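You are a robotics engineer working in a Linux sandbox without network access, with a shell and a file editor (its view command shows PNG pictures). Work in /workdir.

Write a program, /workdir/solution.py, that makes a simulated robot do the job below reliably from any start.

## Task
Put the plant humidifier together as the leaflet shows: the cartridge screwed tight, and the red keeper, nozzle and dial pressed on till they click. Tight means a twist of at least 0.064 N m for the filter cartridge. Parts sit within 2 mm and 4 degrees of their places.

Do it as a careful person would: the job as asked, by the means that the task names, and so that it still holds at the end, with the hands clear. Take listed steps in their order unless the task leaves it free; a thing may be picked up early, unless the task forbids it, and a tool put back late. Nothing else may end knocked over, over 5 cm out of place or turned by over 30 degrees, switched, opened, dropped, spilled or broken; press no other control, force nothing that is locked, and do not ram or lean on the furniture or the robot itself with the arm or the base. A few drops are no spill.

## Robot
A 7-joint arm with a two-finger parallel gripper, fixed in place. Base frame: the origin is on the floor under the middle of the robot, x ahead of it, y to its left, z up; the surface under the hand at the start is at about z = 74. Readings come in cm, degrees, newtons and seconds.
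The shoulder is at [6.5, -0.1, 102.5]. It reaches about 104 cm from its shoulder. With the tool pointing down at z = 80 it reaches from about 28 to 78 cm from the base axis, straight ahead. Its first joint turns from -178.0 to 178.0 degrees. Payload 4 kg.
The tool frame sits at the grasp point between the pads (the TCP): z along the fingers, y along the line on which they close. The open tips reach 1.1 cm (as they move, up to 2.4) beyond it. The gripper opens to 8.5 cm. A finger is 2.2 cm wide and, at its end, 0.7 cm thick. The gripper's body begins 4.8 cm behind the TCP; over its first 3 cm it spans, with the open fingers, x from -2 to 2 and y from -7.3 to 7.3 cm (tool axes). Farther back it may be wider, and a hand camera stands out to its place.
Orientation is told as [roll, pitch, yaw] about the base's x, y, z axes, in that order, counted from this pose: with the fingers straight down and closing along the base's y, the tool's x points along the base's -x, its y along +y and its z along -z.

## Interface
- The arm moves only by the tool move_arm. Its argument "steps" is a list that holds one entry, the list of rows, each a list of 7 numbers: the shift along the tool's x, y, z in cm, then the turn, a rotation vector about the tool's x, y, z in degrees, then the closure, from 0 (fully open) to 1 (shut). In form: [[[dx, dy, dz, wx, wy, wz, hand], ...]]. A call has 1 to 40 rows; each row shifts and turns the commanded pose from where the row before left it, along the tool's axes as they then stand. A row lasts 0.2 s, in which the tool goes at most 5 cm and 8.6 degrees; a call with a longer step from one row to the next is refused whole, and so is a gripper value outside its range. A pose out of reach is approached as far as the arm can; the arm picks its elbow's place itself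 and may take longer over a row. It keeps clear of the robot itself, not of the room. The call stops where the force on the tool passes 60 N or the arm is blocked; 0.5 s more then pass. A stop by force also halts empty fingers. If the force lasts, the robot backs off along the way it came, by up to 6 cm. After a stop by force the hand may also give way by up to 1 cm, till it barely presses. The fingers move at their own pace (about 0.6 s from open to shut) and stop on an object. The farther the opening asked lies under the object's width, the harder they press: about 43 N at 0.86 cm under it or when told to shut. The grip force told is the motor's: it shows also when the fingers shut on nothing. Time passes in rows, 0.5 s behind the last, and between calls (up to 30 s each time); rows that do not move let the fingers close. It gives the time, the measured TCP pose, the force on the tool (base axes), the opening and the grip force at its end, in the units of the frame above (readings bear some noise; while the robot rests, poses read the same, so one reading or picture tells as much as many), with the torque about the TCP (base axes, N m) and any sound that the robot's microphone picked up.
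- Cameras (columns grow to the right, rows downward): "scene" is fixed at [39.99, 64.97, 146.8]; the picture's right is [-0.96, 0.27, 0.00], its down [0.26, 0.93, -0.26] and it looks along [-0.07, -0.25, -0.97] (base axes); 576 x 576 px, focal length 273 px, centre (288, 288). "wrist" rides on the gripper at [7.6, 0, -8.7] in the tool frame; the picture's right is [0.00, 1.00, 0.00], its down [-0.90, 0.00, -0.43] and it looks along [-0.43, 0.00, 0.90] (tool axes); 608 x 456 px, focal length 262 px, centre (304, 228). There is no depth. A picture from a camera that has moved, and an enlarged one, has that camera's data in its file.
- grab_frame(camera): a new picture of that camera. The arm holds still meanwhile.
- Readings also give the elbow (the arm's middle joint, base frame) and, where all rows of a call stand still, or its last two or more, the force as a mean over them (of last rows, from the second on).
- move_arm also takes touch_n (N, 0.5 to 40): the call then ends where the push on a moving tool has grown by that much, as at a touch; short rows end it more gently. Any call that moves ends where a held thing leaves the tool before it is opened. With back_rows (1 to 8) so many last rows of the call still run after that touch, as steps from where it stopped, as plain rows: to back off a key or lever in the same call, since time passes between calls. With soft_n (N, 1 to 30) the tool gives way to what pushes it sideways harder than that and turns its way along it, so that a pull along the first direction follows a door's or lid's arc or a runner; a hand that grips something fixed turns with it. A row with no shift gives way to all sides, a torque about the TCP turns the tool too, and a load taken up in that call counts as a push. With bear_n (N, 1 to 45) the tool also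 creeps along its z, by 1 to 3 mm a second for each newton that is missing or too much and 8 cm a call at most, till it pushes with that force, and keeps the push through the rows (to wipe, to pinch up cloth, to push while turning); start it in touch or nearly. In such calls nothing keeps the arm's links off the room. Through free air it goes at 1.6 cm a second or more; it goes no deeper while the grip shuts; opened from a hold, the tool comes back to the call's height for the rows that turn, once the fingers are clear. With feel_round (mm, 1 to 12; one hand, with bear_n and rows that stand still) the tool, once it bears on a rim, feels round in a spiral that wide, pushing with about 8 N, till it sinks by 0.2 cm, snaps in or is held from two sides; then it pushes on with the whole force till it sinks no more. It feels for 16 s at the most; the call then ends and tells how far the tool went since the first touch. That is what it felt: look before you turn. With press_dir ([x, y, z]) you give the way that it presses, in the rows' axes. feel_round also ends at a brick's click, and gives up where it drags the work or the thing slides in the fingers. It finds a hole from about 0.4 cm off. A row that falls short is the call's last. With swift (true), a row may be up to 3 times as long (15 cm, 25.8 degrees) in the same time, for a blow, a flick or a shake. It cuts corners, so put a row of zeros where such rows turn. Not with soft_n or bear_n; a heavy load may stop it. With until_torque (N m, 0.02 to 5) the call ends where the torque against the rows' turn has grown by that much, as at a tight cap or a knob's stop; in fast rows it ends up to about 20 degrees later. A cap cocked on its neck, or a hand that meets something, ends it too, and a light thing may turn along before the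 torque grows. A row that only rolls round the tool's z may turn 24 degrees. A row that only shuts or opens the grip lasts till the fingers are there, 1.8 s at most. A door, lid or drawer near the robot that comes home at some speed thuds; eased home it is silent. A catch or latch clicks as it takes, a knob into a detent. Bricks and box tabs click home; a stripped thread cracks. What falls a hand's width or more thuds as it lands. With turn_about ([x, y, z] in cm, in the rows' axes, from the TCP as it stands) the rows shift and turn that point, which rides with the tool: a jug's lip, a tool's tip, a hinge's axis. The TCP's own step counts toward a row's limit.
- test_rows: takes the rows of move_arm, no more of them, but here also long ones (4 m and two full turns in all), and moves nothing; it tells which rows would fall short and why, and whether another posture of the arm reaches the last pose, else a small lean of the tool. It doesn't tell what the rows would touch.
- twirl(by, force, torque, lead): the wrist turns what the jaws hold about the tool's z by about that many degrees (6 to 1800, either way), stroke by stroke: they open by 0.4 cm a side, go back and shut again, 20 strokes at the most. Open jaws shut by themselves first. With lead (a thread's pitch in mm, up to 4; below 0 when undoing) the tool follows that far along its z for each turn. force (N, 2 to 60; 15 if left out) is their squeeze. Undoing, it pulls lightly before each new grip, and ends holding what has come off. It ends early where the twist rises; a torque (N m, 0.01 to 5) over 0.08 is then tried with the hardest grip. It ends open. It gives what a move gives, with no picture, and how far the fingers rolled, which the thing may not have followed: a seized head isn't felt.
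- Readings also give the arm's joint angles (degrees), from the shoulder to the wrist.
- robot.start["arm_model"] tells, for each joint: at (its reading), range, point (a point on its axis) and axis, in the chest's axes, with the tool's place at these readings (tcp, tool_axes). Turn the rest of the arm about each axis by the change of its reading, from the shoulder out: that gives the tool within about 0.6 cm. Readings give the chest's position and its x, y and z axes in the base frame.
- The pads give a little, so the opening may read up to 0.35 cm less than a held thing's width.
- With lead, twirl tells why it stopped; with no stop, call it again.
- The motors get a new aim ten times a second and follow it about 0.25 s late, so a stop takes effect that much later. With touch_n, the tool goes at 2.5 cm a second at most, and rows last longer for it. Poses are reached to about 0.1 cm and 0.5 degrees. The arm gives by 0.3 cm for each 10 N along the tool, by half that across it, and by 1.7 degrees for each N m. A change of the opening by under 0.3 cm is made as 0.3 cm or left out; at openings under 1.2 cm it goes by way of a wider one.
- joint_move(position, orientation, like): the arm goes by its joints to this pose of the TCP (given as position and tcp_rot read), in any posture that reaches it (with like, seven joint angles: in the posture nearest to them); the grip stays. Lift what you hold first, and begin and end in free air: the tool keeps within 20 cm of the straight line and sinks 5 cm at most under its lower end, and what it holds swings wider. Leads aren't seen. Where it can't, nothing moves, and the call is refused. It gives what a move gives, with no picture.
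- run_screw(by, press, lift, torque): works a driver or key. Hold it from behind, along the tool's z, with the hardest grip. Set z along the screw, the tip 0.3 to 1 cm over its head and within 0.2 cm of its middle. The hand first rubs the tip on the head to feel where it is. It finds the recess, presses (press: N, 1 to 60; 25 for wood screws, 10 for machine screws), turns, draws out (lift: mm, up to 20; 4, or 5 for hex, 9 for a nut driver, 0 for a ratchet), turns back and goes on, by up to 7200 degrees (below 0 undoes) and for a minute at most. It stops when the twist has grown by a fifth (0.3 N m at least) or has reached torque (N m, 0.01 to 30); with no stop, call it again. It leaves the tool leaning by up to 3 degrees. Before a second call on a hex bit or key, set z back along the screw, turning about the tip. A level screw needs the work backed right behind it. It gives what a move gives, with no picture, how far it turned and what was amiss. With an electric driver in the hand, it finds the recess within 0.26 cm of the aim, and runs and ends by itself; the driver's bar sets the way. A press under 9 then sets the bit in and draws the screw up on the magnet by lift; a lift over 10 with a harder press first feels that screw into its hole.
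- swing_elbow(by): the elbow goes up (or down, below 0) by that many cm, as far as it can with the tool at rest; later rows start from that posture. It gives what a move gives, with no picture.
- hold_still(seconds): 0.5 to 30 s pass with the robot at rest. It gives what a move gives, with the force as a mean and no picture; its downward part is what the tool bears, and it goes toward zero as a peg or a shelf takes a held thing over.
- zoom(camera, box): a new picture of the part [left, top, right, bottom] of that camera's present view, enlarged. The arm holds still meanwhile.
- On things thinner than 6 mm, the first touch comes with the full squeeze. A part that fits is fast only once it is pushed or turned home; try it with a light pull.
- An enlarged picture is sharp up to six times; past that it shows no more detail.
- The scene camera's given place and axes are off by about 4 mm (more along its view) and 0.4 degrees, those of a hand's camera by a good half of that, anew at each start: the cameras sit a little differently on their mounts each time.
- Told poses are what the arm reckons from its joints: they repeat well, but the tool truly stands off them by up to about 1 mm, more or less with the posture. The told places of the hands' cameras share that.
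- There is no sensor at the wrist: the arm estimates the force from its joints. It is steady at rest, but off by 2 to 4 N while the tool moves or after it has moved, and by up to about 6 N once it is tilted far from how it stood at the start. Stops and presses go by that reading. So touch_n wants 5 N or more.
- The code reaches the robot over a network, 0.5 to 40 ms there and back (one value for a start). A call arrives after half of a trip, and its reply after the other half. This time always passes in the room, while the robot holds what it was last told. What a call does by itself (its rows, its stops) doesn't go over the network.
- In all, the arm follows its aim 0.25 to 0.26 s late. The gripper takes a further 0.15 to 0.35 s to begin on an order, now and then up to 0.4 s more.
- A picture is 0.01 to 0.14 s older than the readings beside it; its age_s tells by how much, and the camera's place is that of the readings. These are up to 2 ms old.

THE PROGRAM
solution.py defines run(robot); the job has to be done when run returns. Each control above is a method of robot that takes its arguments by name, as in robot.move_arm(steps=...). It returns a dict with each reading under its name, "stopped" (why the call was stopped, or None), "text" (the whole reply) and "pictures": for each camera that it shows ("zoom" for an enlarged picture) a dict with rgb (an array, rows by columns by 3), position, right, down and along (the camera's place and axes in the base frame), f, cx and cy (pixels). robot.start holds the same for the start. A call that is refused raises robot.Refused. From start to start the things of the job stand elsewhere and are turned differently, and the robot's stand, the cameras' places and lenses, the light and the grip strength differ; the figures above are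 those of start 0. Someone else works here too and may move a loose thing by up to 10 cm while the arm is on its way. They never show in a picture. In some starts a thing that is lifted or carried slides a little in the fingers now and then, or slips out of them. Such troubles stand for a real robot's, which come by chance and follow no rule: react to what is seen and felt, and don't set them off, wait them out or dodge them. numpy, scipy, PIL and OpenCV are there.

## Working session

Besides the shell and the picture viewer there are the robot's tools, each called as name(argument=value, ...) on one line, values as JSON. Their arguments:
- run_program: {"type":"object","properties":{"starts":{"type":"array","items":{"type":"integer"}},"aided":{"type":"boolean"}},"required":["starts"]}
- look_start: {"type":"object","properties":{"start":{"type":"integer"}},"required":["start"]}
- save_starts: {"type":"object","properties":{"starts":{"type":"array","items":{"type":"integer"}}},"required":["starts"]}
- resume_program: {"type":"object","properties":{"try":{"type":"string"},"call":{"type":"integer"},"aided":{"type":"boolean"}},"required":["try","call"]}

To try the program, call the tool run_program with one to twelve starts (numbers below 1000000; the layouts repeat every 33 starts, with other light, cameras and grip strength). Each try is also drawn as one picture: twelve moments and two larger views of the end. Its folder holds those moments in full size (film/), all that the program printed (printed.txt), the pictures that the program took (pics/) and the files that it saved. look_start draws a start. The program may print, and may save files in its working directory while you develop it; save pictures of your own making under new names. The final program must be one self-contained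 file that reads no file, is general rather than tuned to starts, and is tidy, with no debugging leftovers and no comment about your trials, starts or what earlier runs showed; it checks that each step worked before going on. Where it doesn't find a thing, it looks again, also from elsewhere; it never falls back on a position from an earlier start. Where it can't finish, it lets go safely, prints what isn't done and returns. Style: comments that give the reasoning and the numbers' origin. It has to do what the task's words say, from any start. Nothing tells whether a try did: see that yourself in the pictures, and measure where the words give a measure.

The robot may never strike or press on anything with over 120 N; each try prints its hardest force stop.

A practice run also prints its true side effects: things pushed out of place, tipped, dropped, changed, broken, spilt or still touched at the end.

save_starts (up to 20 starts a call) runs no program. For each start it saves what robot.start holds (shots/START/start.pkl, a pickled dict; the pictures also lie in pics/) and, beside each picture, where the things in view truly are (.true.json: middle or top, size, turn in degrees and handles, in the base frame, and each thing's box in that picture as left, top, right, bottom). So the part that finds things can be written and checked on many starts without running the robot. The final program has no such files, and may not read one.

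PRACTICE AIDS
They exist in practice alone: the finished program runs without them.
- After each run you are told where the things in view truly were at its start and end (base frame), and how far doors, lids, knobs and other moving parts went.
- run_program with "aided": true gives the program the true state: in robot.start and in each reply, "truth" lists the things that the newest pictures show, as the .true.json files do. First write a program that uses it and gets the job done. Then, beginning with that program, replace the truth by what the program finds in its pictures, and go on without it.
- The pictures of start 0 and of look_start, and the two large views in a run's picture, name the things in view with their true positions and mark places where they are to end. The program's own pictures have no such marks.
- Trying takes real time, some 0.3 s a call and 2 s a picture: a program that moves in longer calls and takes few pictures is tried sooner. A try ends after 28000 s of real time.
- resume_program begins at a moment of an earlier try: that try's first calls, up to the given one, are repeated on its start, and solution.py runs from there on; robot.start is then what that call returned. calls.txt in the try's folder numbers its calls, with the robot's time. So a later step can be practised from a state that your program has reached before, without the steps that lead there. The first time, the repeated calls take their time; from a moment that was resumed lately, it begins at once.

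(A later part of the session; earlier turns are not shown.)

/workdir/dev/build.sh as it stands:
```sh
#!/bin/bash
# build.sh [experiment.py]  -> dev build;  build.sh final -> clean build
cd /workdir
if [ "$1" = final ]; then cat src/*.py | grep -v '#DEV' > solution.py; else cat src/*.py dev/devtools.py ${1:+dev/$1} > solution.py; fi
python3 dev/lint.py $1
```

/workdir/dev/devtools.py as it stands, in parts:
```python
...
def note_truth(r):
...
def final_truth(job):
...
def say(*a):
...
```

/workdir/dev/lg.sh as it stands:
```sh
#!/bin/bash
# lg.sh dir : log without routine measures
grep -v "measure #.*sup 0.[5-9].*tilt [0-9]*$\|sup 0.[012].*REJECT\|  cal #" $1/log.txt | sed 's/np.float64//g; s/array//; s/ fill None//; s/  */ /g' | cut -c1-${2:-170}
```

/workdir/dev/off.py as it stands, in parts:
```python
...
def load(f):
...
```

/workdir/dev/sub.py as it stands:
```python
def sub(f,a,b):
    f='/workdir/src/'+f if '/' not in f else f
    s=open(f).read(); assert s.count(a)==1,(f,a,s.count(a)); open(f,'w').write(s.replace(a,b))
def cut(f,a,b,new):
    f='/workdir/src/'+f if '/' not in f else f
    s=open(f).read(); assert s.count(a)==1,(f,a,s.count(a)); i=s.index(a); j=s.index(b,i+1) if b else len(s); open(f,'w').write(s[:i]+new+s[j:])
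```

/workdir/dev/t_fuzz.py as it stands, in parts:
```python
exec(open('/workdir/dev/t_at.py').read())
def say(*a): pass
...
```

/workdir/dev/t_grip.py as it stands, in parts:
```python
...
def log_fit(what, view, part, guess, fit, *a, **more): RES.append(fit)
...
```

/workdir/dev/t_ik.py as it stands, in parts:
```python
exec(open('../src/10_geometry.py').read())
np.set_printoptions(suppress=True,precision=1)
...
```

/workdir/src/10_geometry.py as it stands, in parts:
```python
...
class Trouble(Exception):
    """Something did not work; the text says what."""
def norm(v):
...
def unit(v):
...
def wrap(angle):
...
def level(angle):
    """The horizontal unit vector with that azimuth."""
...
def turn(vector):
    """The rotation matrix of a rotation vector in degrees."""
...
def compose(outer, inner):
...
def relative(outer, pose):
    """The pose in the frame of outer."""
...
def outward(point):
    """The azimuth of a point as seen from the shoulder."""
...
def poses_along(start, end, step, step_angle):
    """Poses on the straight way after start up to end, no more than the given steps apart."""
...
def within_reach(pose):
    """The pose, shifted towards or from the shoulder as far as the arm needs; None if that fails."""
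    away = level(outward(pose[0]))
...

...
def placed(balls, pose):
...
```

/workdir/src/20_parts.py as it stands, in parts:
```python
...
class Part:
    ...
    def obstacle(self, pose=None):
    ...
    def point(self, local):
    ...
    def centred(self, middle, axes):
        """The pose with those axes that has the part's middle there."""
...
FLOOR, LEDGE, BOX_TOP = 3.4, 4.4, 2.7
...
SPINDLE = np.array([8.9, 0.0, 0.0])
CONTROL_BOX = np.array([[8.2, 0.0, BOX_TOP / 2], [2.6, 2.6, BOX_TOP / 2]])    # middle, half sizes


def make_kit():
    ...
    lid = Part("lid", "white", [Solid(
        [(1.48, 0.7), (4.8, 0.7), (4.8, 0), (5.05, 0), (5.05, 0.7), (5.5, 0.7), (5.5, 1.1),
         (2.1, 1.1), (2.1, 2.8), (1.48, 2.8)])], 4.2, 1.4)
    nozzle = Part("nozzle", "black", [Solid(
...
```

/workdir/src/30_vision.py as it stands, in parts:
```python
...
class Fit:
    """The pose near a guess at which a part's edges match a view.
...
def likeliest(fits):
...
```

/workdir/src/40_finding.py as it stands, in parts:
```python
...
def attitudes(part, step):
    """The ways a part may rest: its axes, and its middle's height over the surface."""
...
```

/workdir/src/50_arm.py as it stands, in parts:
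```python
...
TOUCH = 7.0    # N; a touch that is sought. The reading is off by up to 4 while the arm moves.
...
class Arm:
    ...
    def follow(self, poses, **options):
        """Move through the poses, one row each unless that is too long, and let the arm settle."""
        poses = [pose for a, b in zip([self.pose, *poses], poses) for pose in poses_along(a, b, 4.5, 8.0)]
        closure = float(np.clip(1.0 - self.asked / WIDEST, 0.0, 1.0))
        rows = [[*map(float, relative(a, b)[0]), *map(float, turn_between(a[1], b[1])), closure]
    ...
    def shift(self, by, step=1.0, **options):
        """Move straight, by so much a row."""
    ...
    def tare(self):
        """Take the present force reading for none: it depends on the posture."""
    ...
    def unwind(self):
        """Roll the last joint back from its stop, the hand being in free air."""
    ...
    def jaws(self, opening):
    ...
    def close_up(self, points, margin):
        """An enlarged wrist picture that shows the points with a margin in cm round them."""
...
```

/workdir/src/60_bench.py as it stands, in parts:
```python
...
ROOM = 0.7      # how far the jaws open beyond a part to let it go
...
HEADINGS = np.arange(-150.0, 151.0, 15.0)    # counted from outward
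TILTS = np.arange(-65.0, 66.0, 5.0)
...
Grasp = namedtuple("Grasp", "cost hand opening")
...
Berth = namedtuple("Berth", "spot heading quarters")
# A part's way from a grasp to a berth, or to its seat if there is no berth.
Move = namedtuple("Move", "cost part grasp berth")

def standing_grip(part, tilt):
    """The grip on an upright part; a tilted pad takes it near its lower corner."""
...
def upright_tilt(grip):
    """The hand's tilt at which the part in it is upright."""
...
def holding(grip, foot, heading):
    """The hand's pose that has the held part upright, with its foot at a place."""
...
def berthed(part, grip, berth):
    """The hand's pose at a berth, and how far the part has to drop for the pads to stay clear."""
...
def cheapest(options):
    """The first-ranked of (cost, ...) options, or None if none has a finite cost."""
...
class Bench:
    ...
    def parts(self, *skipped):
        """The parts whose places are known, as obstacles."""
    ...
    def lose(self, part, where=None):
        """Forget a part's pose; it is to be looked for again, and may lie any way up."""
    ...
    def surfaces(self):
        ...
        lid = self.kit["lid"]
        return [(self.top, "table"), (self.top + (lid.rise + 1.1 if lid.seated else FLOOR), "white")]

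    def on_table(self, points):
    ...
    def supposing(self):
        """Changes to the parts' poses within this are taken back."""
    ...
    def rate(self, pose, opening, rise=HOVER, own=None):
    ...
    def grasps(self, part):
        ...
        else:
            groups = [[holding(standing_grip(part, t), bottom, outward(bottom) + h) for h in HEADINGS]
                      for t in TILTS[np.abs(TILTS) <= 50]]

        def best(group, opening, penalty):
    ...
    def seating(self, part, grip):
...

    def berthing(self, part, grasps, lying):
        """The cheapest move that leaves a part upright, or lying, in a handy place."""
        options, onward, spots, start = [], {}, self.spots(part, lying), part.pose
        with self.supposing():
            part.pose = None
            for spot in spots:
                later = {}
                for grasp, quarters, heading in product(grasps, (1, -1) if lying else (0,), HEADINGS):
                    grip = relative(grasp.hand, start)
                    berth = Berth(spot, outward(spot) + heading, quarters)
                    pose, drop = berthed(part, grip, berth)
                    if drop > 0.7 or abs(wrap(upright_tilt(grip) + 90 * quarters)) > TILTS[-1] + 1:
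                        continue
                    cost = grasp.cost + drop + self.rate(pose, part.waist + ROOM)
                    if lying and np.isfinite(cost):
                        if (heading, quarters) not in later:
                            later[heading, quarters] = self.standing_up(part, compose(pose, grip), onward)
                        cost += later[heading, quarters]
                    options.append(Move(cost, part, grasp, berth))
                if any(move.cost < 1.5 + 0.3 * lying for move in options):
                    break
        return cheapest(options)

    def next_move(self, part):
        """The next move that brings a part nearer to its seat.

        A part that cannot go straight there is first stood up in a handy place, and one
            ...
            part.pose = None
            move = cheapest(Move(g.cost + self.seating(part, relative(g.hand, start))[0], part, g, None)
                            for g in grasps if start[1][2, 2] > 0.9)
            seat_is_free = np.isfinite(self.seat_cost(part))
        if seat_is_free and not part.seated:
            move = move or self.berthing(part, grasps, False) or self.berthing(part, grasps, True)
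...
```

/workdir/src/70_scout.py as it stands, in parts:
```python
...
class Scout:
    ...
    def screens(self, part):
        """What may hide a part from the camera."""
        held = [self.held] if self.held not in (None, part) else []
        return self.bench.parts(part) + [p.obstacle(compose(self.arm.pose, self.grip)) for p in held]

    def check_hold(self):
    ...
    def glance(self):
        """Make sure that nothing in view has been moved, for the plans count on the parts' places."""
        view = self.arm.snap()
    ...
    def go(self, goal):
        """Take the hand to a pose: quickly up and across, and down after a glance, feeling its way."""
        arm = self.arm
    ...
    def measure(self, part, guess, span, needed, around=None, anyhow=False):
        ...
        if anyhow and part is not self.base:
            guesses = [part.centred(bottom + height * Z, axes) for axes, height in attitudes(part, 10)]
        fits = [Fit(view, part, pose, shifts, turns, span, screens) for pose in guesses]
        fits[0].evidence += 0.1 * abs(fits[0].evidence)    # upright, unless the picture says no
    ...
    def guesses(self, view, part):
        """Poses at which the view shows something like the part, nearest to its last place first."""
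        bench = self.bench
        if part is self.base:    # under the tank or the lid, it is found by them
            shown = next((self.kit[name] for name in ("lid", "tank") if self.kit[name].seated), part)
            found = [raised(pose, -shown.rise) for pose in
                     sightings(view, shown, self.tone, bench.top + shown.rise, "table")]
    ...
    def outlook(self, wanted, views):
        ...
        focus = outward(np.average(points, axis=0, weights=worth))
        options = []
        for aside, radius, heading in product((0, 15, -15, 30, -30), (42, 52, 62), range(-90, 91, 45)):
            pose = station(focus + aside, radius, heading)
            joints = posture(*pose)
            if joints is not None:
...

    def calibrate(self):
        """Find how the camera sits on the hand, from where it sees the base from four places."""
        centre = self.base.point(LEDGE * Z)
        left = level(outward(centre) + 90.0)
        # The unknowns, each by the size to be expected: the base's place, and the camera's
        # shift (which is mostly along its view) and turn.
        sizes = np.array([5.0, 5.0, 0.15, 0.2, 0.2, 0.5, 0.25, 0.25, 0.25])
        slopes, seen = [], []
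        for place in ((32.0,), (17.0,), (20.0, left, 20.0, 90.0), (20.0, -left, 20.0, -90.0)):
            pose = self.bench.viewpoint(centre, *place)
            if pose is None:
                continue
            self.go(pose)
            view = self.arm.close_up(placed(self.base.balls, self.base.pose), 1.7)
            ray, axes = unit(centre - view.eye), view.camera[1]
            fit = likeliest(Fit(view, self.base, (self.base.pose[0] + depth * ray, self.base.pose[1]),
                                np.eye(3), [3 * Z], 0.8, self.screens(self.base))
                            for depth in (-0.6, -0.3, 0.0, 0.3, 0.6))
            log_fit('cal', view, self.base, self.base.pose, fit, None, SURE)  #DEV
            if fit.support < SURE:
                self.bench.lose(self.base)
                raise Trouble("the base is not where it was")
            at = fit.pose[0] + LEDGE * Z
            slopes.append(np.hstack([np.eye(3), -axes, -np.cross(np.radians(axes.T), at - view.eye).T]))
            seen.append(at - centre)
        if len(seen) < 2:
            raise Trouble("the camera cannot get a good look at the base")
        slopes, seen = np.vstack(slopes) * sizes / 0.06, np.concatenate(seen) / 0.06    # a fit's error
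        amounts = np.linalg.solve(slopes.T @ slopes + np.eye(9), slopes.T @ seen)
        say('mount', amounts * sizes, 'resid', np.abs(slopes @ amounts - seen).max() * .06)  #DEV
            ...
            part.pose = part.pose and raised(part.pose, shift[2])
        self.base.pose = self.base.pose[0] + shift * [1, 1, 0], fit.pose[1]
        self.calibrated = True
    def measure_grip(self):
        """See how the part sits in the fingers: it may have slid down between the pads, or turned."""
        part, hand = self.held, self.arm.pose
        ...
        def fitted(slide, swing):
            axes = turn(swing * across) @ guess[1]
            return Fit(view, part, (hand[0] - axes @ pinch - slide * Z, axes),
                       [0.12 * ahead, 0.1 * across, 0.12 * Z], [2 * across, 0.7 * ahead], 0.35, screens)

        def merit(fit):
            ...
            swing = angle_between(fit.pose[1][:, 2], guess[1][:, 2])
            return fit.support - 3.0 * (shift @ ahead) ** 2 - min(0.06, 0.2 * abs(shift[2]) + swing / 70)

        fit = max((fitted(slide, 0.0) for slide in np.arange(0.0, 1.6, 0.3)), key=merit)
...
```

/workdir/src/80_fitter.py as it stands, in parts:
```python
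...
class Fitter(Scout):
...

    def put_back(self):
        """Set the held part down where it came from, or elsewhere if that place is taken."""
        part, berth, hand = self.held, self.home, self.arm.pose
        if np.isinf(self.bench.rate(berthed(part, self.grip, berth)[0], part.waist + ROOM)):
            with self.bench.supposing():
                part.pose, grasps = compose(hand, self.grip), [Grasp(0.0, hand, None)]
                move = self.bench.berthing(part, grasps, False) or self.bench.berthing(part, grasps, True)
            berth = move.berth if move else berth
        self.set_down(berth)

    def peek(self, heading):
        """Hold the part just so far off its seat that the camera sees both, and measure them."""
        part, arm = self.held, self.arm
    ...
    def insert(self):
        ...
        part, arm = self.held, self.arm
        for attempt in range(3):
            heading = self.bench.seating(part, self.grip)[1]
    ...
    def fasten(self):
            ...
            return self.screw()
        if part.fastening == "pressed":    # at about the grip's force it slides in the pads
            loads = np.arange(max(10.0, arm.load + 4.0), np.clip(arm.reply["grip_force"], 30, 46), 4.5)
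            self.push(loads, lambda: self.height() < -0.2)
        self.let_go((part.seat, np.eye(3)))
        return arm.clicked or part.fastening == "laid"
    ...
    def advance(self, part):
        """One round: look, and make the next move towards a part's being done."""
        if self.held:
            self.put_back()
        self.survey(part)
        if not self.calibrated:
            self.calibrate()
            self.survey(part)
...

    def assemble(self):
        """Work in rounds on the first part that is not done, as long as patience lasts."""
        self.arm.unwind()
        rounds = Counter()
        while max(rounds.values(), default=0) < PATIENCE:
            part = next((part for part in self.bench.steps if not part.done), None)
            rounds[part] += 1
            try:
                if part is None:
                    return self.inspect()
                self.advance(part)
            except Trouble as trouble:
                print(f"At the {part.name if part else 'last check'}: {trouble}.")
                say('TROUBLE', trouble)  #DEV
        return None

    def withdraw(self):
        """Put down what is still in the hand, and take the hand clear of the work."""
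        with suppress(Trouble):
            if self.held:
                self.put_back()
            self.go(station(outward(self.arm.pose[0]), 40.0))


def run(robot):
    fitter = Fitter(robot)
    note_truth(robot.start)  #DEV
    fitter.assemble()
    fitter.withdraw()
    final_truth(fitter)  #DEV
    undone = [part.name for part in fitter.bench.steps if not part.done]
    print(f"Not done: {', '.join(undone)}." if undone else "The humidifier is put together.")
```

```bash
cd /workdir; python3 - <<'E'
import pickle,glob,numpy as np,json
for s in range(20):
    st=pickle.load(open(f'shots/{s}/start.pkl','rb'))
    T={}
    for f in glob.glob(f'shots/{s}/**/*.true.json',recursive=True):
        d=json.load(open(f)); d=d if isinstance(d,list) else d.get('things',d)
        for t in d: T[t['name']]=t
    am=st['arm_model']
    j=am['joints'][1] if 'joints' in am else None
    print(s,st['chest position'],st['position'],st['tcp_rot'],T['humidifier base']['centre'], j and j.get('point'))
print(st['arm_model'])
E
```

```text
0 [-0.02, 0.01, 102.48] [14.77, 43.57, 100.96] [0.1, 0.0, 0.0] [35.5, 51.0, 77.0] None
1 [0.01, -0.01, 102.47] [26.87, 37.29, 102.34] [0.0, 0.1, 0.0] [54.2, 38.2, 77.0] None
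2 [-0.01, -0.0, 102.47] [47.66, 26.11, 101.02] [0.0, 0.0, 0.0] [43.1, 50.1, 77.0] None
3 [0.01, 0.01, 102.48] [6.38, 37.1, 108.97] [0.0, 0.0, 0.0] [27.7, 38.6, 77.0] None
4 [-0.01, -0.01, 102.49] [27.61, 36.76, 101.97] [0.0, 0.0, 0.0] [59.1, 40.4, 77.0] None
5 [-0.0, -0.0, 102.47] [43.41, 17.75, 103.88] [0.0, 0.0, 0.0] [52.4, 40.1, 77.0] None
6 [0.0, 0.0, 102.47] [32.84, 32.19, 104.99] [0.0, 0.0, -0.2] [42.8, 45.4, 77.0] None
7 [-0.0, -0.01, 102.47] [12.15, 44.34, 105.76] [0.0, 0.0, 0.0] [44.0, 39.4, 77.0] None
8 [-0.01, -0.0, 102.47] [45.96, 2.67, 105.13] [0.1, -0.1, -0.1] [52.1, 38.2, 77.0] None
9 [-0.01, -0.0, 102.48] [54.24, 2.63, 100.3] [0.1, 0.1, -0.1] [42.6, 46.4, 77.0] None
10 [0.01, -0.01, 102.48] [29.86, 34.96, 100.18] [0.0, 0.0, 0.0] [48.0, 44.6, 77.0] None
11 [-0.0, 0.0, 102.48] [32.07, 33.01, 102.17] [0.0, 0.0, 0.2] [55.2, 46.7, 77.0] None
12 [0.0, -0.01, 102.49] [43.97, 13.47, 105.96] [0.0, 0.0, 0.0] [40.0, 39.3, 77.0] None
13 [-0.01, -0.01, 102.48] [46.74, -4.99, 109.38] [0.0, -0.1, -0.1] [55.7, 37.1, 77.0] None
14 [-0.01, 0.02, 102.47] [14.99, 43.47, 101.7] [0.0, 0.0, 0.0] [33.0, 44.6, 77.0] None
15 [0.01, -0.01, 102.47] [41.92, 18.82, 106.45] [0.0, 0.1, -0.1] [62.6, 22.5, 77.0] None
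16 [-0.0, -0.0, 102.48] [28.77, 35.85, 108.41] [0.0, 0.0, 0.0] [42.0, 43.2, 77.0] None
17 [-0.01, -0.02, 102.48] [28.1, 36.37, 109.82] [0.0, 0.1, 0.1] [51.4, 43.4, 77.0] None
18 [-0.01, 0.02, 102.5] [10.97, 44.6, 107.11] [0.1, 0.0, 0.1] [42.1, 37.6, 77.0] None
19 [0.01, 0.01, 102.47] [14.22, 39.71, 99.14] [0.0, 0.0, 0.1] [51.7, 49.4, 77.0] None
{'at': [76.21, 16.43, -2.46, 97.53, 0.73, 66.09, 101.2], 'range': [[-175.0, 175.0], [-126.0, 126.0], [-175.0, 175.0], [2.0, 145.0], [-175.0, 175.0], [-117.0, 117.0], [-175.0, 175.0]], 'point': [[6.0, 0.0, -12.84], [6.52, -0.13, 0.0], [8.56, 5.5, 20.18], [9.35, 11.4, 40.37], [12.4, 30.22, 31.91], [14.25, 39.73, 27.62], [14.23, 39.72, 10.87]], 'axis': [[0.0, 0.0, 1.0], [-0.9712, 0.2384, 0.0], [-0.0674, -0.2747, -0.9592], [-0.9801, 0.1981, 0.0122], [-0.1762, -0.8968, 0.4058], [-0.9812, 0.193, 0.0004], [0.0006, 0.0005, 1.0]], 'slides': [False, False, False, False, False, False, False], 'tcp': [14.22, 39.71, -3.33], 'tool_axes': [[-1.0, -0.0011, 0.0006], [-0.0011, 1.0, -0.0005], [-0.0006, -0.0005, -1.0]]}
```

```bash
cd /workdir; cat > /tmp/ed.py <<'E'
import sys; sys.path.insert(0,'/workdir/dev')
from sub import *
sub('10_geometry.py','"""The pose, shifted towards or from the shoulder as far as the arm needs; None if that fails."""','"""The pose, shifted towards or from the shoulder as far as the arm needs, or None."""')
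sub('50_arm.py',"""        poses = [pose for a, b in zip([self.pose, *poses], poses) for pose in poses_along(a, b, 4.5, 8.0)]
""","""        legs = zip([self.pose, *poses], poses)
        poses = [pose for a, b in legs for pose in poses_along(a, b, 4.5, 8.0)]    # limits: 5, 8.6
""")
sub('60_bench.py',"""        return [(self.top, "table"), (self.top + (lid.rise + 1.1 if lid.seated else FLOOR), "white")]
""","""        rise = lid.rise + LID_PLATE if lid.seated else FLOOR
        return [(self.top, "table"), (self.top + rise, "white")]
""")
sub('20_parts.py',"""CONTROL_BOX = np.array([[8.2, 0.0, BOX_TOP / 2], [2.6, 2.6, BOX_TOP / 2]])    # middle, half sizes
""","""CONTROL_BOX = np.array([[8.2, 0.0, BOX_TOP / 2], [2.6, 2.6, BOX_TOP / 2]])    # middle, half sizes
LID_PLATE = 1.1    # the height of the lid's flat top over its foot
""")
sub('20_parts.py',"""(5.5, 0.7), (5.5, 1.1),
         (2.1, 1.1), (2.1, 2.8)""","""(5.5, 0.7), (5.5, LID_PLATE),
         (2.1, LID_PLATE), (2.1, 2.8)""")
sub('60_bench.py',"""            groups = [[holding(standing_grip(part, t), bottom, outward(bottom) + h) for h in HEADINGS]
                      for t in TILTS[np.abs(TILTS) <= 50]]
""","""            headings = outward(bottom) + HEADINGS
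            groups = [[holding(standing_grip(part, t), bottom, heading) for heading in headings]
                      for t in TILTS[np.abs(TILTS) <= 50]]
""")
cut('60_bench.py',"    def berthing(self, part, grasps, lying):","    def next_move",'''    def berthing(self, part, grasps, lying):
        """The cheapest move that leaves a part upright, or lying, in a handy place."""
        options, onward, spots, start = [], {}, self.spots(part, lying), part.pose
        ways = list(product(grasps, (1, -1) if lying else (0,), HEADINGS))
        with self.supposing():
            part.pose = None
            for spot in spots:
                later = {}    # what standing it up from this spot will cost
                for grasp, quarters, heading in ways:
                    grip = relative(grasp.hand, start)
                    berth = Berth(spot, outward(spot) + heading, quarters)
                    pose, drop = berthed(part, grip, berth)
                    if drop > 0.7 or abs(wrap(upright_tilt(grip) + 90 * quarters)) > TILTS[-1] + 1:
                        continue
                    cost = grasp.cost + drop + self.rate(pose, part.waist + ROOM)
                    if lying and np.isfinite(cost):
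                        if (heading, quarters) not in later:
                            laid = compose(pose, grip)
                            later[heading, quarters] = self.standing_up(part, laid, onward)
                        cost += later[heading, quarters]
                    options.append(Move(cost, part, grasp, berth))
                if any(move.cost < 1.5 + 0.3 * lying for move in options):
                    break
        return cheapest(options)

''')
sub('60_bench.py',"""            move = cheapest(Move(g.cost + self.seating(part, relative(g.hand, start))[0], part, g, None)
                            for g in grasps if start[1][2, 2] > 0.9)
""","""            move = cheapest(
                Move(grasp.cost + self.seating(part, relative(grasp.hand, start))[0], part, grasp)
                for grasp in grasps if start[1][2, 2] > 0.9)
""")
sub('60_bench.py','Move = namedtuple("Move", "cost part grasp berth")','Move = namedtuple("Move", "cost part grasp berth", defaults=[None])')
sub('70_scout.py',"""        held = [self.held] if self.held not in (None, part) else []
        return self.bench.parts(part) + [p.obstacle(compose(self.arm.pose, self.grip)) for p in held]
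""","""        screens = self.bench.parts(part)
        if self.held not in (None, part):
            screens.append(self.held.obstacle(compose(self.arm.pose, self.grip)))
        return screens
""")
sub('70_scout.py','"""Make sure that nothing in view has been moved, for the plans count on the parts\' places."""','"""Make sure that nothing in view has been moved: the plans count on the parts\' places."""')
sub('70_scout.py','"""Take the hand to a pose: quickly up and across, and down after a glance, feeling its way."""','"""Take the hand to a pose: quickly up and across, then a glance, and gently down."""')
sub('70_scout.py',"""            guesses = [part.centred(bottom + height * Z, axes) for axes, height in attitudes(part, 10)]
""","""            guesses = [part.centred(bottom + up * Z, axes) for axes, up in attitudes(part, 10)]
""")
sub('70_scout.py','"""Poses at which the view shows something like the part, nearest to its last place first."""','"""Poses at which the view shows something like the part, those near its last first."""')
sub('70_scout.py',"""            shown = next((self.kit[name] for name in ("lid", "tank") if self.kit[name].seated), part)
""","""            shown = next((p for p in (self.kit["lid"], self.kit["tank"]) if p.seated), part)
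""")
sub('70_scout.py',"""        options = []
        for aside, radius, heading in product((0, 15, -15, 30, -30), (42, 52, 62), range(-90, 91, 45)):
""","""        options = []
        for aside, radius, heading in product((0, 15, -15, 30, -30), (42, 52, 62),
                                              range(-90, 91, 45)):
""")
cut('70_scout.py',"    def calibrate(self):","        if len(seen) < 2:",'''    def calibrate(self):
        """Find how the camera sits on the hand, from where it sees the base from four places."""
        base, centre = self.base, self.base.point(LEDGE * Z)
        left = level(outward(centre) + 90.0)
        # The unknowns, each by the size to be expected: the base's place, and the camera's
        # shift (which is mostly along its view) and turn.
        sizes = np.array([5.0, 5.0, 0.15, 0.2, 0.2, 0.5, 0.25, 0.25, 0.25])
        slopes, seen = [], []
        for place in ((32.0,), (17.0,), (20.0, left, 20.0, 90.0), (20.0, -left, 20.0, -90.0)):
            pose = self.bench.viewpoint(centre, *place)
            if pose is None:
                continue
            self.go(pose)
            view = self.arm.close_up(placed(base.balls, base.pose), 1.7)
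            ray, axes = unit(centre - view.eye), view.camera[1]
            fit = likeliest(Fit(view, base, (base.pose[0] + depth * ray, base.pose[1]),
                                np.eye(3), [3 * Z], 0.8, self.screens(base))
                            for depth in (-0.6, -0.3, 0.0, 0.3, 0.6))
            log_fit('cal', view, base, base.pose, fit, None, SURE)  #DEV
            if fit.support < SURE:
                self.bench.lose(base)
                raise Trouble("the base is not where it was")
            at = fit.pose[0] + LEDGE * Z
            by_turning = np.cross(np.radians(axes.T), at - view.eye).T
            slopes.append(np.hstack([np.eye(3), -axes, -by_turning]))
            seen.append(at - centre)
''')
sub('70_scout.py',"""        slopes, seen = np.vstack(slopes) * sizes / 0.06, np.concatenate(seen) / 0.06    # a fit's error
""","""        error = 0.06    # of one fit
        slopes, seen = np.vstack(slopes) * sizes / error, np.concatenate(seen) / error
""")
sub('70_scout.py',"        self.base.pose = self.base.pose[0] + shift * [1, 1, 0], fit.pose[1]","        base.pose = base.pose[0] + shift * [1, 1, 0], fit.pose[1]")
sub('70_scout.py','"""See how the part sits in the fingers: it may have slid down between the pads, or turned."""','"""See how the part sits in the fingers: it may have slid down, or swung."""')
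sub('70_scout.py',"""            return Fit(view, part, (hand[0] - axes @ pinch - slide * Z, axes),
                       [0.12 * ahead, 0.1 * across, 0.12 * Z], [2 * across, 0.7 * ahead], 0.35, screens)
""","""            shifts, turns = [0.12 * ahead, 0.1 * across, 0.12 * Z], [2 * across, 0.7 * ahead]
            return Fit(view, part, (hand[0] - axes @ pinch - slide * Z, axes), shifts, turns,
                       0.35, screens)
""")
sub('70_scout.py',"""            return fit.support - 3.0 * (shift @ ahead) ** 2 - min(0.06, 0.2 * abs(shift[2]) + swing / 70)
""","""            doubt = 3.0 * (shift @ ahead) ** 2 + min(0.06, 0.2 * abs(shift[2]) + swing / 70)
            return fit.support - doubt
""")
cut('80_fitter.py',"    def put_back(self):","    def peek(",'''    def put_back(self):
        """Set the held part down where it came from, or elsewhere if that place is taken."""
        part, bench, berth = self.held, self.bench, self.home
        if np.isinf(bench.rate(berthed(part, self.grip, berth)[0], part.waist + ROOM)):
            with bench.supposing():
                part.pose = compose(self.arm.pose, self.grip)
                grasps = [Grasp(0.0, self.arm.pose, None)]
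                move = bench.berthing(part, grasps, False) or bench.berthing(part, grasps, True)
            berth = move.berth if move else berth
        self.set_down(berth)

''')
sub('80_fitter.py',"""        if part.fastening == "pressed":    # at about the grip's force it slides in the pads
            loads = np.arange(max(10.0, arm.load + 4.0), np.clip(arm.reply["grip_force"], 30, 46), 4.5)
            self.push(loads, lambda: self.height() < -0.2)
""","""        if part.fastening == "pressed":    # at about the grip's force it slides in the pads
            most = np.clip(arm.reply["grip_force"], 30.0, 46.0)
            self.push(np.arange(max(10.0, arm.load + 4.0), most, 4.5), lambda: self.height() < -0.2)
""")
sub('80_fitter.py',"for attempt in range(3):","for _ in range(3):")
cut('80_fitter.py',"    def assemble(self):","def run(robot):",'''    def assemble(self):
        """Work in rounds on the first part that is not done; tells whether all is done."""
        rounds = Counter()
        while max(rounds.values(), default=0) < PATIENCE:
            part = next((part for part in self.bench.steps if not part.done), None)
            rounds[part] += 1
            try:
                if part is None:
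                    self.inspect()
                    return True
                self.advance(part)
            except Exception as trouble:    # whatever it was, the next round looks afresh
                print(f"At the {part.name if part else 'last check'}: {trouble}.")
                say('TROUBLE', trouble, '' if isinstance(trouble, Trouble) else 'BUG ' + __import__('traceback').format_exc())  #DEV
        return False

    def withdraw(self):
        """Put down what is still in the hand, and take the hand clear of the work."""
        arm = self.arm
        with suppress(Trouble):
            if self.held:
                self.put_back()
        with suppress(Trouble):
            if self.held:    # with no way to a free place, it is let down where it is
                arm.tare()
                arm.shift((self.bench.top - arm.pose[0][2]) * Z, 0.4, touch_n=TOUCH)
                self.let_go(compose(arm.pose, self.grip))
            self.go(station(outward(arm.pose[0]), 40.0))


''')
cut('80_fitter.py',"def run(robot):",None,'''def run(robot):
    fitter = Fitter(robot)
    note_truth(robot.start)  #DEV
    finished = fitter.assemble()
    fitter.withdraw()
    final_truth(fitter)  #DEV
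    undone = [part.name for part in fitter.bench.steps if not part.done] or ["the last check"]
    print("The humidifier is put together." if finished else f"Not done: {', '.join(undone)}.")
''')
sub('80_fitter.py',"""        if self.held:
            self.put_back()
        self.survey(part)
        if not self.calibrated:""","""        if self.held:
            self.put_back()
        self.arm.unwind()
        self.survey(part)
        if not self.calibrated:""")
E
python3 /tmp/ed.py && dev/build.sh final | tail -3; grep -n "unwind" src/*.py
```

```text
unused globals set()
unused members {'likeness', 'merit', 'fitted', 'moved', 'best'}
long lines []
src/50_arm.py:87:    def unwind(self):
src/80_fitter.py:188:        arm.unwind()
src/80_fitter.py:199:        arm.unwind()
src/80_fitter.py:257:        self.arm.unwind()
```

```bash
cd /workdir; cat > /tmp/ed.py <<'E'
import sys; sys.path.insert(0,'/workdir/dev')
from sub import *
sub('80_fitter.py',"""        self.arm.unwind()
        self.survey(part)
        if not self.calibrated:""","""        self.survey(part)
        if not self.calibrated:""")
sub('80_fitter.py',"""        rounds = Counter()
""","""        self.arm.unwind()
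        rounds = Counter()
""")
E
python3 /tmp/ed.py && cat > dev/e10.py <<'E'


# experiment: let the held part fall once per part, somewhere on its way (a check of the recovery)
_go = Scout.go; _dropped = set(); _rng = np.random.default_rng(5)
DROP = set(os.environ.get('DROP', 'float ring,keeper,pipe,lid,nozzle,dial').split(','))
def go_drop(self, goal):
    p = self.held
    if p and p.name in DROP and p.name not in _dropped and norm((goal[0] - self.arm.pose[0])[:2]) > 6:
        _dropped.add(p.name)
        up, across, down = self.bench.route(self.arm.pose, goal, self.balls(), 2.0, 0.0)
        path = [*up, *across]; n = max(2, int(len(path) * _rng.uniform(.3, .85)))
        self.arm.follow(path[:n]); w = self.arm.asked
        say('DROP', p.name, 'foot at', compose(self.arm.pose, self.grip)[0])
        self.arm.jaws(p.waist + 1.0); self.arm.jaws(w); self.check_hold()
    return _go(self, goal)
Scout.go = go_drop
E
dev/build.sh e10.py
```

```text
NO ATTR view __dict__ 2025
```

run_program(starts=[13,0], aided=true)

```text
start 13: the program ran to its end; ended at 4302 s after 2633 calls; force stops 0; side effects: none; picture: runs/026_start13/film.png
truly, at the start (base frame, cm): humidifier base middle [55.7, 37.1, 77.0], turned -57.0 degrees; float ring middle [45.8, 22.0, 74.7], turned 175.0 degrees; humidifier tank middle [37.0, 52.2, 79.0], turned -116.0 degrees; mist pipe middle [79.6, 33.8, 81.5], turned 151.0 degrees; tank lid middle [67.8, 26.3, 75.4], turned 133.0 degrees; float keeper middle [58.1, 16.9, 74.7], turned -179.0 degrees; filter cartridge middle [32.8, 34.1, 75.3], turned -134.0 degrees; mist nozzle middle [64.3, 15.0, 75.3], turned -150.0 degrees; mist dial middle [44.4, 41.4, 74.9], turned 32.0 degrees
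truly, at the end (base frame, cm): humidifier base middle [56.3, 37.8, 77.0], turned -74.0 degrees; humidifier tank middle [58.6, 38.5, 83.4], turned 63.0 degrees; mist pipe middle [58.7, 38.4, 84.9], turned 152.0 degrees; tank lid middle [58.6, 38.5, 89.1], turned -36.0 degrees; mist nozzle middle [63.0, 16.9, 75.3], turned -159.0 degrees; mist dial middle [44.4, 41.4, 74.9], turned 32.0 degrees
At the float ring: the float ring slipped out of the fingers.
At the keeper: the keeper slipped out of the fingers.
At the pipe: the pipe slipped out of the fingers.
At the lid: the lid slipped out of the fingers.
At the nozzle: the nozzle slipped out of the fingers.
At the nozzle: the nozzle does not go on.
At the nozzle: the nozzle does not go on.
At the nozzle: the nozzle does not go on.
At the nozzle: the nozzle does not go on.
At the nozzle: the nozzle does not go on.
At the nozzle: the nozzle does not go on.
At the nozzle: the nozzle does not go on.
At the nozzle: the nozzle does not go on.
At the nozzle: the nozzle does not go on.
At the nozzle: the nozzle does not go on.
At the nozzle: the nozzle does not go on.
Not done: nozzle, dial.

start 0: the program ran to its end; ended at 2575 s after 1083 calls; force stops 0; side effects: none; picture: runs/026_start0/film.png
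truly, at the start (base frame, cm): humidifier base middle [35.5, 51.0, 77.0], turned -48.0 degrees; float ring middle [21.0, 43.7, 74.7], turned -84.0 degrees; humidifier tank middle [28.3, 64.7, 79.0], turned 41.0 degrees; mist pipe middle [64.3, 35.1, 81.5], turned 152.0 degrees; tank lid middle [45.0, 34.4, 75.4], turned 16.0 degrees; float keeper middle [21.9, 57.1, 74.7], turned 119.0 degrees; filter cartridge middle [40.3, 23.3, 75.3], turned 123.0 degrees; mist nozzle middle [53.3, 47.1, 75.3], turned -151.0 degrees; mist dial middle [69.9, 48.2, 74.9], turned -4.0 degrees; heat sink middle [6.4, 65.5, 75.5], turned 135.0 degrees; thumb knob middle [18.9, 69.5, 75.3], turned 135.0 degrees; heat sink middle [12.0, 71.1, 75.5], turned 135.0 degrees; light module middle [-1.8, 64.9, 74.9], turned 135.0 degrees; lamp shade middle [17.3, 76.7, 76.2], turned 135.0 degrees; thumb knob middle [24.2, 74.8, 75.3], turned 135.0 degrees
truly, at the end (base frame, cm): humidifier base middle [31.6, 45.6, 77.0], turned -11.0 degrees; humidifier tank middle [32.1, 47.9, 83.4], turned 31.0 degrees; mist pipe middle [50.3, 42.1, 75.4], turned -116.0 degrees; tank lid middle [45.0, 34.4, 75.4], turned 16.0 degrees; mist nozzle middle [53.3, 47.1, 75.3], turned -151.0 degrees; mist dial middle [69.9, 48.2, 74.9], turned -4.0 degrees
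At the float ring: the base is not where it was.
At the float ring: the float ring slipped out of the fingers.
At the keeper: the keeper slipped out of the fingers.
At the pipe: the pipe slipped out of the fingers.
At the pipe: the pipe is not where it seemed to be.
At the pipe: the pipe is nowhere to be seen.
At the pipe: the pipe is nowhere to be seen.
At the pipe: the pipe is not where it seemed to be.
At the pipe: the pipe is not where it seemed to be.
At the pipe: the pipe is not where it seemed to be.
At the pipe: the pipe is not where it seemed to be.
At the pipe: the pipe is nowhere to be seen.
At the pipe: the pipe is not where it seemed to be.
At the pipe: the pipe is not where it seemed to be.
At the pipe: the pipe is not where it seemed to be.
Not done: pipe, lid, nozzle, dial.
```

```bash
cd /workdir; dev/lg.sh runs/026_start13 190 | grep -v "station\|across\|  grip\|press \|  above" | awk '/DROP nozzle/{f=1} /DROP|TROUBLE|DONE|move /{if(!f)print} f{print; if(++n>45) exit}'
```

```text
 66 move float ring 0.51 tilt -5.00 None
 83 DROP float ring foot at [53.17 31.36 81.38]
 87 TROUBLE the float ring slipped out of the fingers 
 104 move float ring 0.71 tilt 0.00 None
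 135 DONE float ring 205.80
 147 move keeper 0.24 tilt 0.00 None
 166 DROP keeper foot at [57.66 29.27 81.23]
 170 TROUBLE the keeper slipped out of the fingers 
 188 move keeper 1.75 tilt 55.00 [47.96 23.3 74.05]
 227 move keeper 0.22 tilt 0.00 None
 271 DONE keeper 409.00
 287 move cartridge 1.47 tilt -35.00 [35.75 39.56 74.05]
 326 move cartridge 0.36 tilt 0.00 None
 367 DONE cartridge 650.50
 377 move tank 0.04 tilt 0.00 None
 417 DONE tank 721.00
 434 move pipe 0.57 tilt 30.00 None
 451 DROP pipe foot at [79.67 33.77 91.09]
 455 TROUBLE the pipe slipped out of the fingers 
 473 move pipe 0.57 tilt 30.00 None
 511 DONE pipe 869.60
 519 move lid 0.23 tilt 5.00 None
 536 DROP lid foot at [67.97 26.15 87.92]
 540 TROUBLE the lid slipped out of the fingers 
 553 move lid 0.23 tilt 5.00 None
 592 DONE lid 991.90
 599 move nozzle 0.38 tilt 5.00 None
 616 DROP nozzle foot at [64.29 15.06 83.89]
 617 < 1029.00 [64.25, 15.05, 86.66] [0.1, 4.9, -165.7] F [-0.46, -0.51, -0.89] M [0.17, -0.21, -0.04] w 4.45 0.10 ['heard: thud']
 620 TROUBLE the nozzle slipped out of the fingers 
 623 TRUTH moved mist nozzle [64.3, 15.0, 75.3] [63.4, 17.2, 75.3] last seen at call 608
 632 move nozzle 0.45 tilt 5.00 None
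 646 took nozzle 3.40 46.40 miss [ 0.01 -0.02 0.02]
 646 peek 4 0 0
 649 grip #188 nozzle sup 0.78 moved [0.02 0.05 0.12] turn 1.1 ERR [ 0. -0. 0.16] ang 1 tilt 0
 655 grip #190 nozzle sup 0.70 moved [0.03 0.02 0.1 ] turn 0.4 ERR [-0.01 0.05 0.25] ang 0 tilt 1
 659 above [-0.02 0.03 0.39]
 661 down [0.05 0.07 0.96] [0.2 0. 1.6] True
 675 down [-0. -0.01 0.99] [ 1.6 -0.2 2. ] True
 682 < 1143.40 [58.8, 38.49, 94.99] [-0.1, 6.7, -142.8] F [-0.66, 0.27, 7.67] M [0.14, -0.01, -0.07] w 3.40 45.90 ['the tool went since the first touch: [0.12, 0.22, -0.09]']
 683 felt [0.37 0.16 0.86] [-0.8 -0.4 8.9]
 687 down [0.41 0.2 0.97] [-0.2 -0.2 1.6] True
 693 caught 0.98
 695 peek 4 0 0
 700 grip #191 nozzle sup 0.75 moved [0.01 0.02 0.03] turn 0.3 ERR [0.06 0.04 0.29] ang 0 tilt 1
 706 grip #193 nozzle sup 0.69 moved [ 0. -0. 0.] turn 0.0 ERR [0.03 0.06 0.32] ang 0 tilt 2
 716 above [ 0.04 -0.03 0.38]
 718 down [ 0.05 -0.01 1.05] [0.1 0.3 2.2] True
 728 down [ 0.06 -0. 1. ] [-1.1 0.1 2.2] True
 735 < 1224.90 [58.72, 38.48, 94.97] [0.0, 7.1, -144.6] F [-0.38, -0.99, 7.67] M [0.09, 0.06, -0.06] w 3.40 46.40 ['the tool went since the first touch: [0.2, -0.01, -0.08]']
 736 felt [0.2 0.06 0.87] [-1. 0.2 8.2]
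 740 down [0.24 0.12 1.02] [-1.9 0.3 2. ] True
 746 caught 0.90
 748 peek 4 0 0
 753 grip #194 nozzle sup 0.75 moved [-0.01 -0.01 -0.05] turn 1.4 ERR [0.07 0.05 0.18] ang 1 tilt 0
 759 grip #196 nozzle sup 0.72 moved [-0.01 0.01 -0.01] turn 0.1 ERR [-0.01 0.04 0.26] ang 0 tilt 2
 769 above [-0.04 -0.02 0.4 ]
 771 down [-0.03 -0.04 0.93] [0.6 0.7 2.6] True
 781 down [0.05 0.04 0.94] [-0.6 1.4 2.5] True
 788 < 1306.50 [58.36, 38.86, 94.99] [0.3, 8.5, -144.3] F [0.45, -1.33, 7.08] M [0.01, 0.14, 0.11] w 3.40 46.10 ['the tool went since the first touch: [-0.08, 0.29, -0.07]']
 789 felt [-0.07 0.52 0.83] [ 0.6 -0.5 8.8]
 793 down [0.08 0.59 0.95] [-0.3 -0.3 2.9] True
 799 caught 1.00
 801 TROUBLE the nozzle does not go on 
 807 grip #198 nozzle sup 0.75 moved [-0. -0.02 -0.04] turn 0.3 ERR [0.03 0.05 0.21] ang 0 tilt 1
 811 set down nozzle [ 0.02 -0.02 0.14] drop 0.00 load -0.30
 821 move nozzle 0.44 tilt 5.00 None
 838 took nozzle 3.40 46.20 miss [-0.04 0.05 -0.02]
 838 peek 4 0 0
 841 grip #206 nozzle sup 0.71 moved [0.02 0.05 0.12] turn 1.0 ERR [-0.04 0.02 0.14] ang 1 tilt 0
 847 grip #208 nozzle sup 0.75 moved [0.04 0.02 0.1 ] turn 0.4 ERR [-0. 0.07 0.31] ang 1 tilt 1
 851 above [-0.03 0.04 0.42]
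 853 down [-0.01 -0.01 0.99] [0.5 0.6 1.6] True
```

```bash
cd /workdir; awk '/DROP pipe/{f=1} f{print; if(++n>70) exit}' runs/026_start0/log.txt | sed 's/  */ /g' | cut -c1-160
```

```text
 473 DROP pipe foot at [58.51 38.01 91.67]
 474 < 789.40 [58.44, 37.98, 105.9] [0.1, 4.9, -144.2] F [0.93, -1.4, 0.66] M [0.33, -0.08, -0.04] w 3.80 0.00 ['heard: thud']
 477 TROUBLE the pipe slipped out of the fingers 
 482 station 29.96 52.14 45.44 missing ['pipe']
 483 measure #154 base sup 0.72 fill 0.56/0.00 moved [ 0.01 -0.05 0. ] turn -0.1 ERR [0.11 0.16 0.03] ang -1 tilt 0
 484 measure #155 lid sup 0.92 fill 1.00/0.00 moved [0.04 0. 0. ] turn 0.0 ERR [0.08 0.2 0.03] ang 0 tilt 0
 485 measure #156 nozzle sup 0.64 fill 1.00/0.00 moved [0.05 0.02 0. ] turn 0.0 ERR [0.14 0.23 0.08] ang 0 tilt 0
 486 measure #157 dial sup 0.76 fill 1.00/0.00 moved [0.1 0.03 0. ] turn 0.0 ERR [0.24 0.24 0.03] ang 0 tilt 0
 487 measure #158 pipe sup 0.44 fill 0.94/0.02 moved [-0.08 -0.19 0. ] turn 0.9 ERR [-0. -0.09 0.01] ang 87 tilt 90 REJECT
 488 measure #159 pipe sup 0.11 fill 0.15/0.67 moved [ 1.61 -0.78 0. ] turn 0.4 ERR [-2.15 1.29 0.01] ang 24 tilt 90 REJECT
 490 across 6 [ 22. 19. -15. 96. -26. 52. 73.] off [-11. 1. -15. -0. 7. -3. -6.]
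 491 station 50.94 52.19 44.66 missing ['pipe']
 492 measure #161 pipe sup 0.45 fill 0.96/0.04 moved [-0.54 0.17 0. ] turn 1.5 ERR [-0.02 -0.19 0.01] ang 87 tilt 90 REJECT
 493 measure #162 pipe sup 0.09 fill 0.17/0.71 moved [-1.09 -0.44 0. ] turn 0.1 ERR [ 2.56 -2.45 0.01] ang 16 tilt 90 REJECT
 494 measure #163 pipe sup 0.08 fill 0.04/0.75 moved [-1.36 -0.41 0. ] turn 0.0 ERR [-6.98 1.54 0.01] ang 134 tilt 90 REJECT
 496 across 8 [ 38. -4. -12. 123. -4. 32. 6.] off [-15. 0. -12. -0. -4. 0. 6.]
 497 station 51.90 41.99 0.85 missing ['pipe']
 498 measure #165 pipe sup 0.43 fill 0.91/0.00 moved [-0.35 -0.05 0. ] turn 1.0 ERR [-0.02 -0.22 0.01] ang 87 tilt 90 REJECT
 499 measure #166 pipe sup 0.29 fill 0.48/0.45 moved [-1.03 -0.2 0. ] turn 0.8 ERR [-5.15 2. 0.01] ang 85 tilt 90 REJECT
 500 measure #167 pipe sup 0.08 fill 0.30/0.57 moved [ 1.58 -0.57 0. ] turn 0.0 ERR [ 5.69 -2.98 6.13] ang 90 tilt 90 REJECT
 502 across 6 [ 46. 22. -13. 91. 10. 37. -8.] off [ -9. 1. -13. -0. 10. 0. -8.]
 503 station 55.17 62.00 -0.32 missing ['pipe']
 504 measure #169 pipe sup 0.29 fill 0.85/0.01 moved [-0.88 0.88 0. ] turn 0.6 ERR [0.23 0.32 0.01] ang 87 tilt 90 REJECT
 505 measure #170 pipe sup 0.54 fill 0.60/0.00 moved [-1.66 0.24 0. ] turn 3.1 ERR [-4.97 2.57 0.01] ang 89 tilt 90
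 507 across 12 [ 50. 38. -25. 60. 23. 91. 52.] off [-12. 2. -25. -1. 14. 3. -9.]
 513 measure #172 pipe sup 0.26 fill 0.10/0.18 moved [-1.15 -0.54 0. ] turn 0.1 ERR [-6.12 2.03 0.01] ang 76 tilt 90 REJECT
 513 TROUBLE the pipe is not where it seemed to be 
 516 station 50.77 41.95 0.68 missing ['pipe']
 517 measure #174 base sup 0.82 fill 0.35/0.00 moved [0.01 0.01 0. ] turn 0.5 ERR [0.12 0.17 0.03] ang -0 tilt 0
 518 measure #175 lid sup 0.89 fill 1.00/0.00 moved [-0.01 -0.08 0. ] turn 0.0 ERR [0.07 0.12 0.03] ang 0 tilt 0
 519 measure #176 nozzle sup 0.65 fill 1.00/0.00 moved [-0.01 -0.1 0. ] turn 0.0 ERR [0.13 0.13 0.08] ang 0 tilt 0
 520 measure #177 dial sup 0.77 fill 1.00/0.00 moved [ 0.02 -0.1 0. ] turn 0.0 ERR [0.25 0.14 0.03] ang 0 tilt 0
 521 measure #178 pipe sup 0.08 fill 0.30/0.50 moved [ 1.36 -0.3 0. ] turn 0.0 ERR [ 5.38 -2.52 6.13] ang 90 tilt 90 REJECT
 522 measure #179 pipe sup 0.39 fill 0.47/0.48 moved [-1.21 -0.33 0. ] turn 0.6 ERR [-5.21 2.01 0.01] ang 85 tilt 90 REJECT
 523 measure #180 pipe sup 0.39 fill 0.93/0.00 moved [-0.37 -0.03 0. ] turn 0.7 ERR [-0.03 -0.16 0.01] ang 87 tilt 90 REJECT
 526 station 37.96 62.11 45.14 missing ['pipe']
 527 measure #182 pipe sup 0.37 fill 0.82/0.03 moved [ 1.12 -0.56 0. ] turn 1.4 ERR [-0.05 -0.11 0.01] ang 87 tilt 90 REJECT
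 528 measure #183 pipe sup 0.12 fill 0.12/0.82 moved [-0.44 0.39 0. ] turn 0.1 ERR [-7.18 4.19 0.01] ang 144 tilt 90 REJECT
 529 measure #184 pipe sup 0.17 fill 0.70/0.28 moved [ 0.13 -0.51 0. ] turn 0.0 ERR [ 5.2 -3.15 6.13] ang 90 tilt 90 REJECT
 530 measure #185 pipe sup 0.35 fill 0.96/0.04 moved [ 0.08 -0.27 0. ] turn 0.8 ERR [-0.07 -0.17 0.01] ang 87 tilt 90 REJECT
 535 station 72.90 41.95 -45.00 missing ['pipe']
 536 measure #187 pipe sup 0.29 fill 0.93/0.00 moved [-0.77 0.28 0. ] turn 0.4 ERR [-0.02 -0.26 0.01] ang 86 tilt 90 REJECT
 537 measure #188 pipe sup 0.22 fill 0.17/0.09 moved [-1.04 -0.11 0. ] turn 0.0 ERR [-20.83 45.63 6.13] ang 90 tilt 90 REJECT
 540 station 55.80 61.93 0.10 missing ['pipe']
 541 measure #190 pipe sup 0.04 fill 0.06/0.31 moved [-1.47 1.1 0. ] turn 0.2 ERR [-5.44 3.86 0.01] ang 14 tilt 90 REJECT
 542 measure #191 pipe sup 0.31 fill 0.79/0.07 moved [-0.36 0.55 0. ] turn 0.8 ERR [0.38 0.15 0.01] ang 93 tilt 90 REJECT
 544 across 7 [ 98. 30. 17. 78. 19. 57. -64.] off [ 10. 0. 17. 0. -11. -3. 8.]
 545 station 73.59 61.93 -44.59 missing ['pipe']
 546 measure #193 pipe sup 0.36 fill 0.62/0.06 moved [ 1.49 -0.84 0. ] turn 1.3 ERR [-2.68 1.6 0.01] ang 87 tilt 90 REJECT
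 547 measure #194 pipe sup 0.29 fill 0.82/0.06 moved [-0.94 0.68 0. ] turn 0.3 ERR [0.31 0.28 0.01] ang 86 tilt 90 REJECT
 548 measure #195 pipe sup 0.43 fill 0.69/0.15 moved [-1.44 1.61 0. ] turn 2.9 ERR [-18.69 46.58 0.01] ang 179 tilt 90 REJECT
 550 across 12 [ 58. -5. 16. 123. 4. 32. -4.] off [17. -1. 16. 0. 4. 0. -4.]
 553 station 40.56 41.99 0.28 missing ['pipe']
 554 measure #197 pipe sup 0.16 fill 0.29/0.59 moved [-1.49 1.1 0. ] turn 0.0 ERR [ 1.99 -0.7 6.13] ang 90 tilt 90 REJECT
 555 measure #198 pipe sup 0.37 fill 0.39/0.56 moved [ 1.08 -1.35 0. ] turn 0.1 ERR [-4.12 1.72 0.01] ang 114 tilt 90 REJECT
 556 measure #199 pipe sup 0.37 fill 0.94/0.00 moved [-0.25 -0.08 0. ] turn 0.9 ERR [ 0.02 -0.09 0.01] ang 87 tilt 90 REJECT
 557 measure #200 pipe sup 0.39 fill 0.30/0.00 moved [-1.1 -0.94 0. ] turn 0.1 ERR [-19.93 -20.7 0.01] ang 114 tilt 90 REJECT
 560 station 75.06 41.97 0.04 missing ['pipe']
 561 measure #202 pipe sup 0.29 fill 0.68/0.00 moved [ 0.5 -0.15 0. ] turn 0.8 ERR [-1.8 0.8 0.01] ang 93 tilt 90 REJECT
 562 measure #203 pipe sup 0.34 fill 0.64/0.07 moved [-0.76 0.74 0. ] turn 0.7 ERR [0.48 0.08 0.01] ang 93 tilt 90 REJECT
 564 across 12 [ 52. 22. 15. 92. -11. 37. 9.] off [ 10. -0. 15. 1. -11. 0. 9.]
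 565 station 41.90 62.00 0.35 missing ['pipe']
 566 measure #205 pipe sup 0.15 fill 0.38/0.47 moved [-0.45 -1.32 0. ] turn 0.0 ERR [ 1.22 -1.9 6.13] ang 90 tilt 90 REJECT
 569 station 74.99 62.13 0.06 missing ['pipe']
 570 measure #207 pipe sup 0.39 fill 0.49/0.00 moved [-1.49 0.61 0. ] turn 1.2 ERR [-5.06 2.75 0.01] ang 87 tilt 90 REJECT
 571 measure #208 pipe sup 0.32 fill 0.84/0.03 moved [-1.09 0.76 0. ] turn 0.7 ERR [0.18 0.2 0.01] ang 87 tilt 90 REJECT
 574 station 57.04 41.94 0.31 missing ['pipe']
 575 measure #210 pipe sup 0.21 fill 0.81/0.09 moved [-1.4 0.84 0. ] turn 0.7 ERR [ 2.3 -1.23 0.01] ang 87 tilt 90 REJECT
 576 measure #211 pipe sup 0.44 fill 0.95/0.00 moved [-0.36 -0.03 0. ] turn 1.2 ERR [ 0.05 -0.17 0.01] ang 87 tilt 90 REJECT
 578 across 6 [67. 22. 13. 92. -9. 37. 7.] off [ 9. -0. 13. 1. -9. 0. 7.]
 579 station 57.51 62.01 -0.16 missing ['pipe']
```

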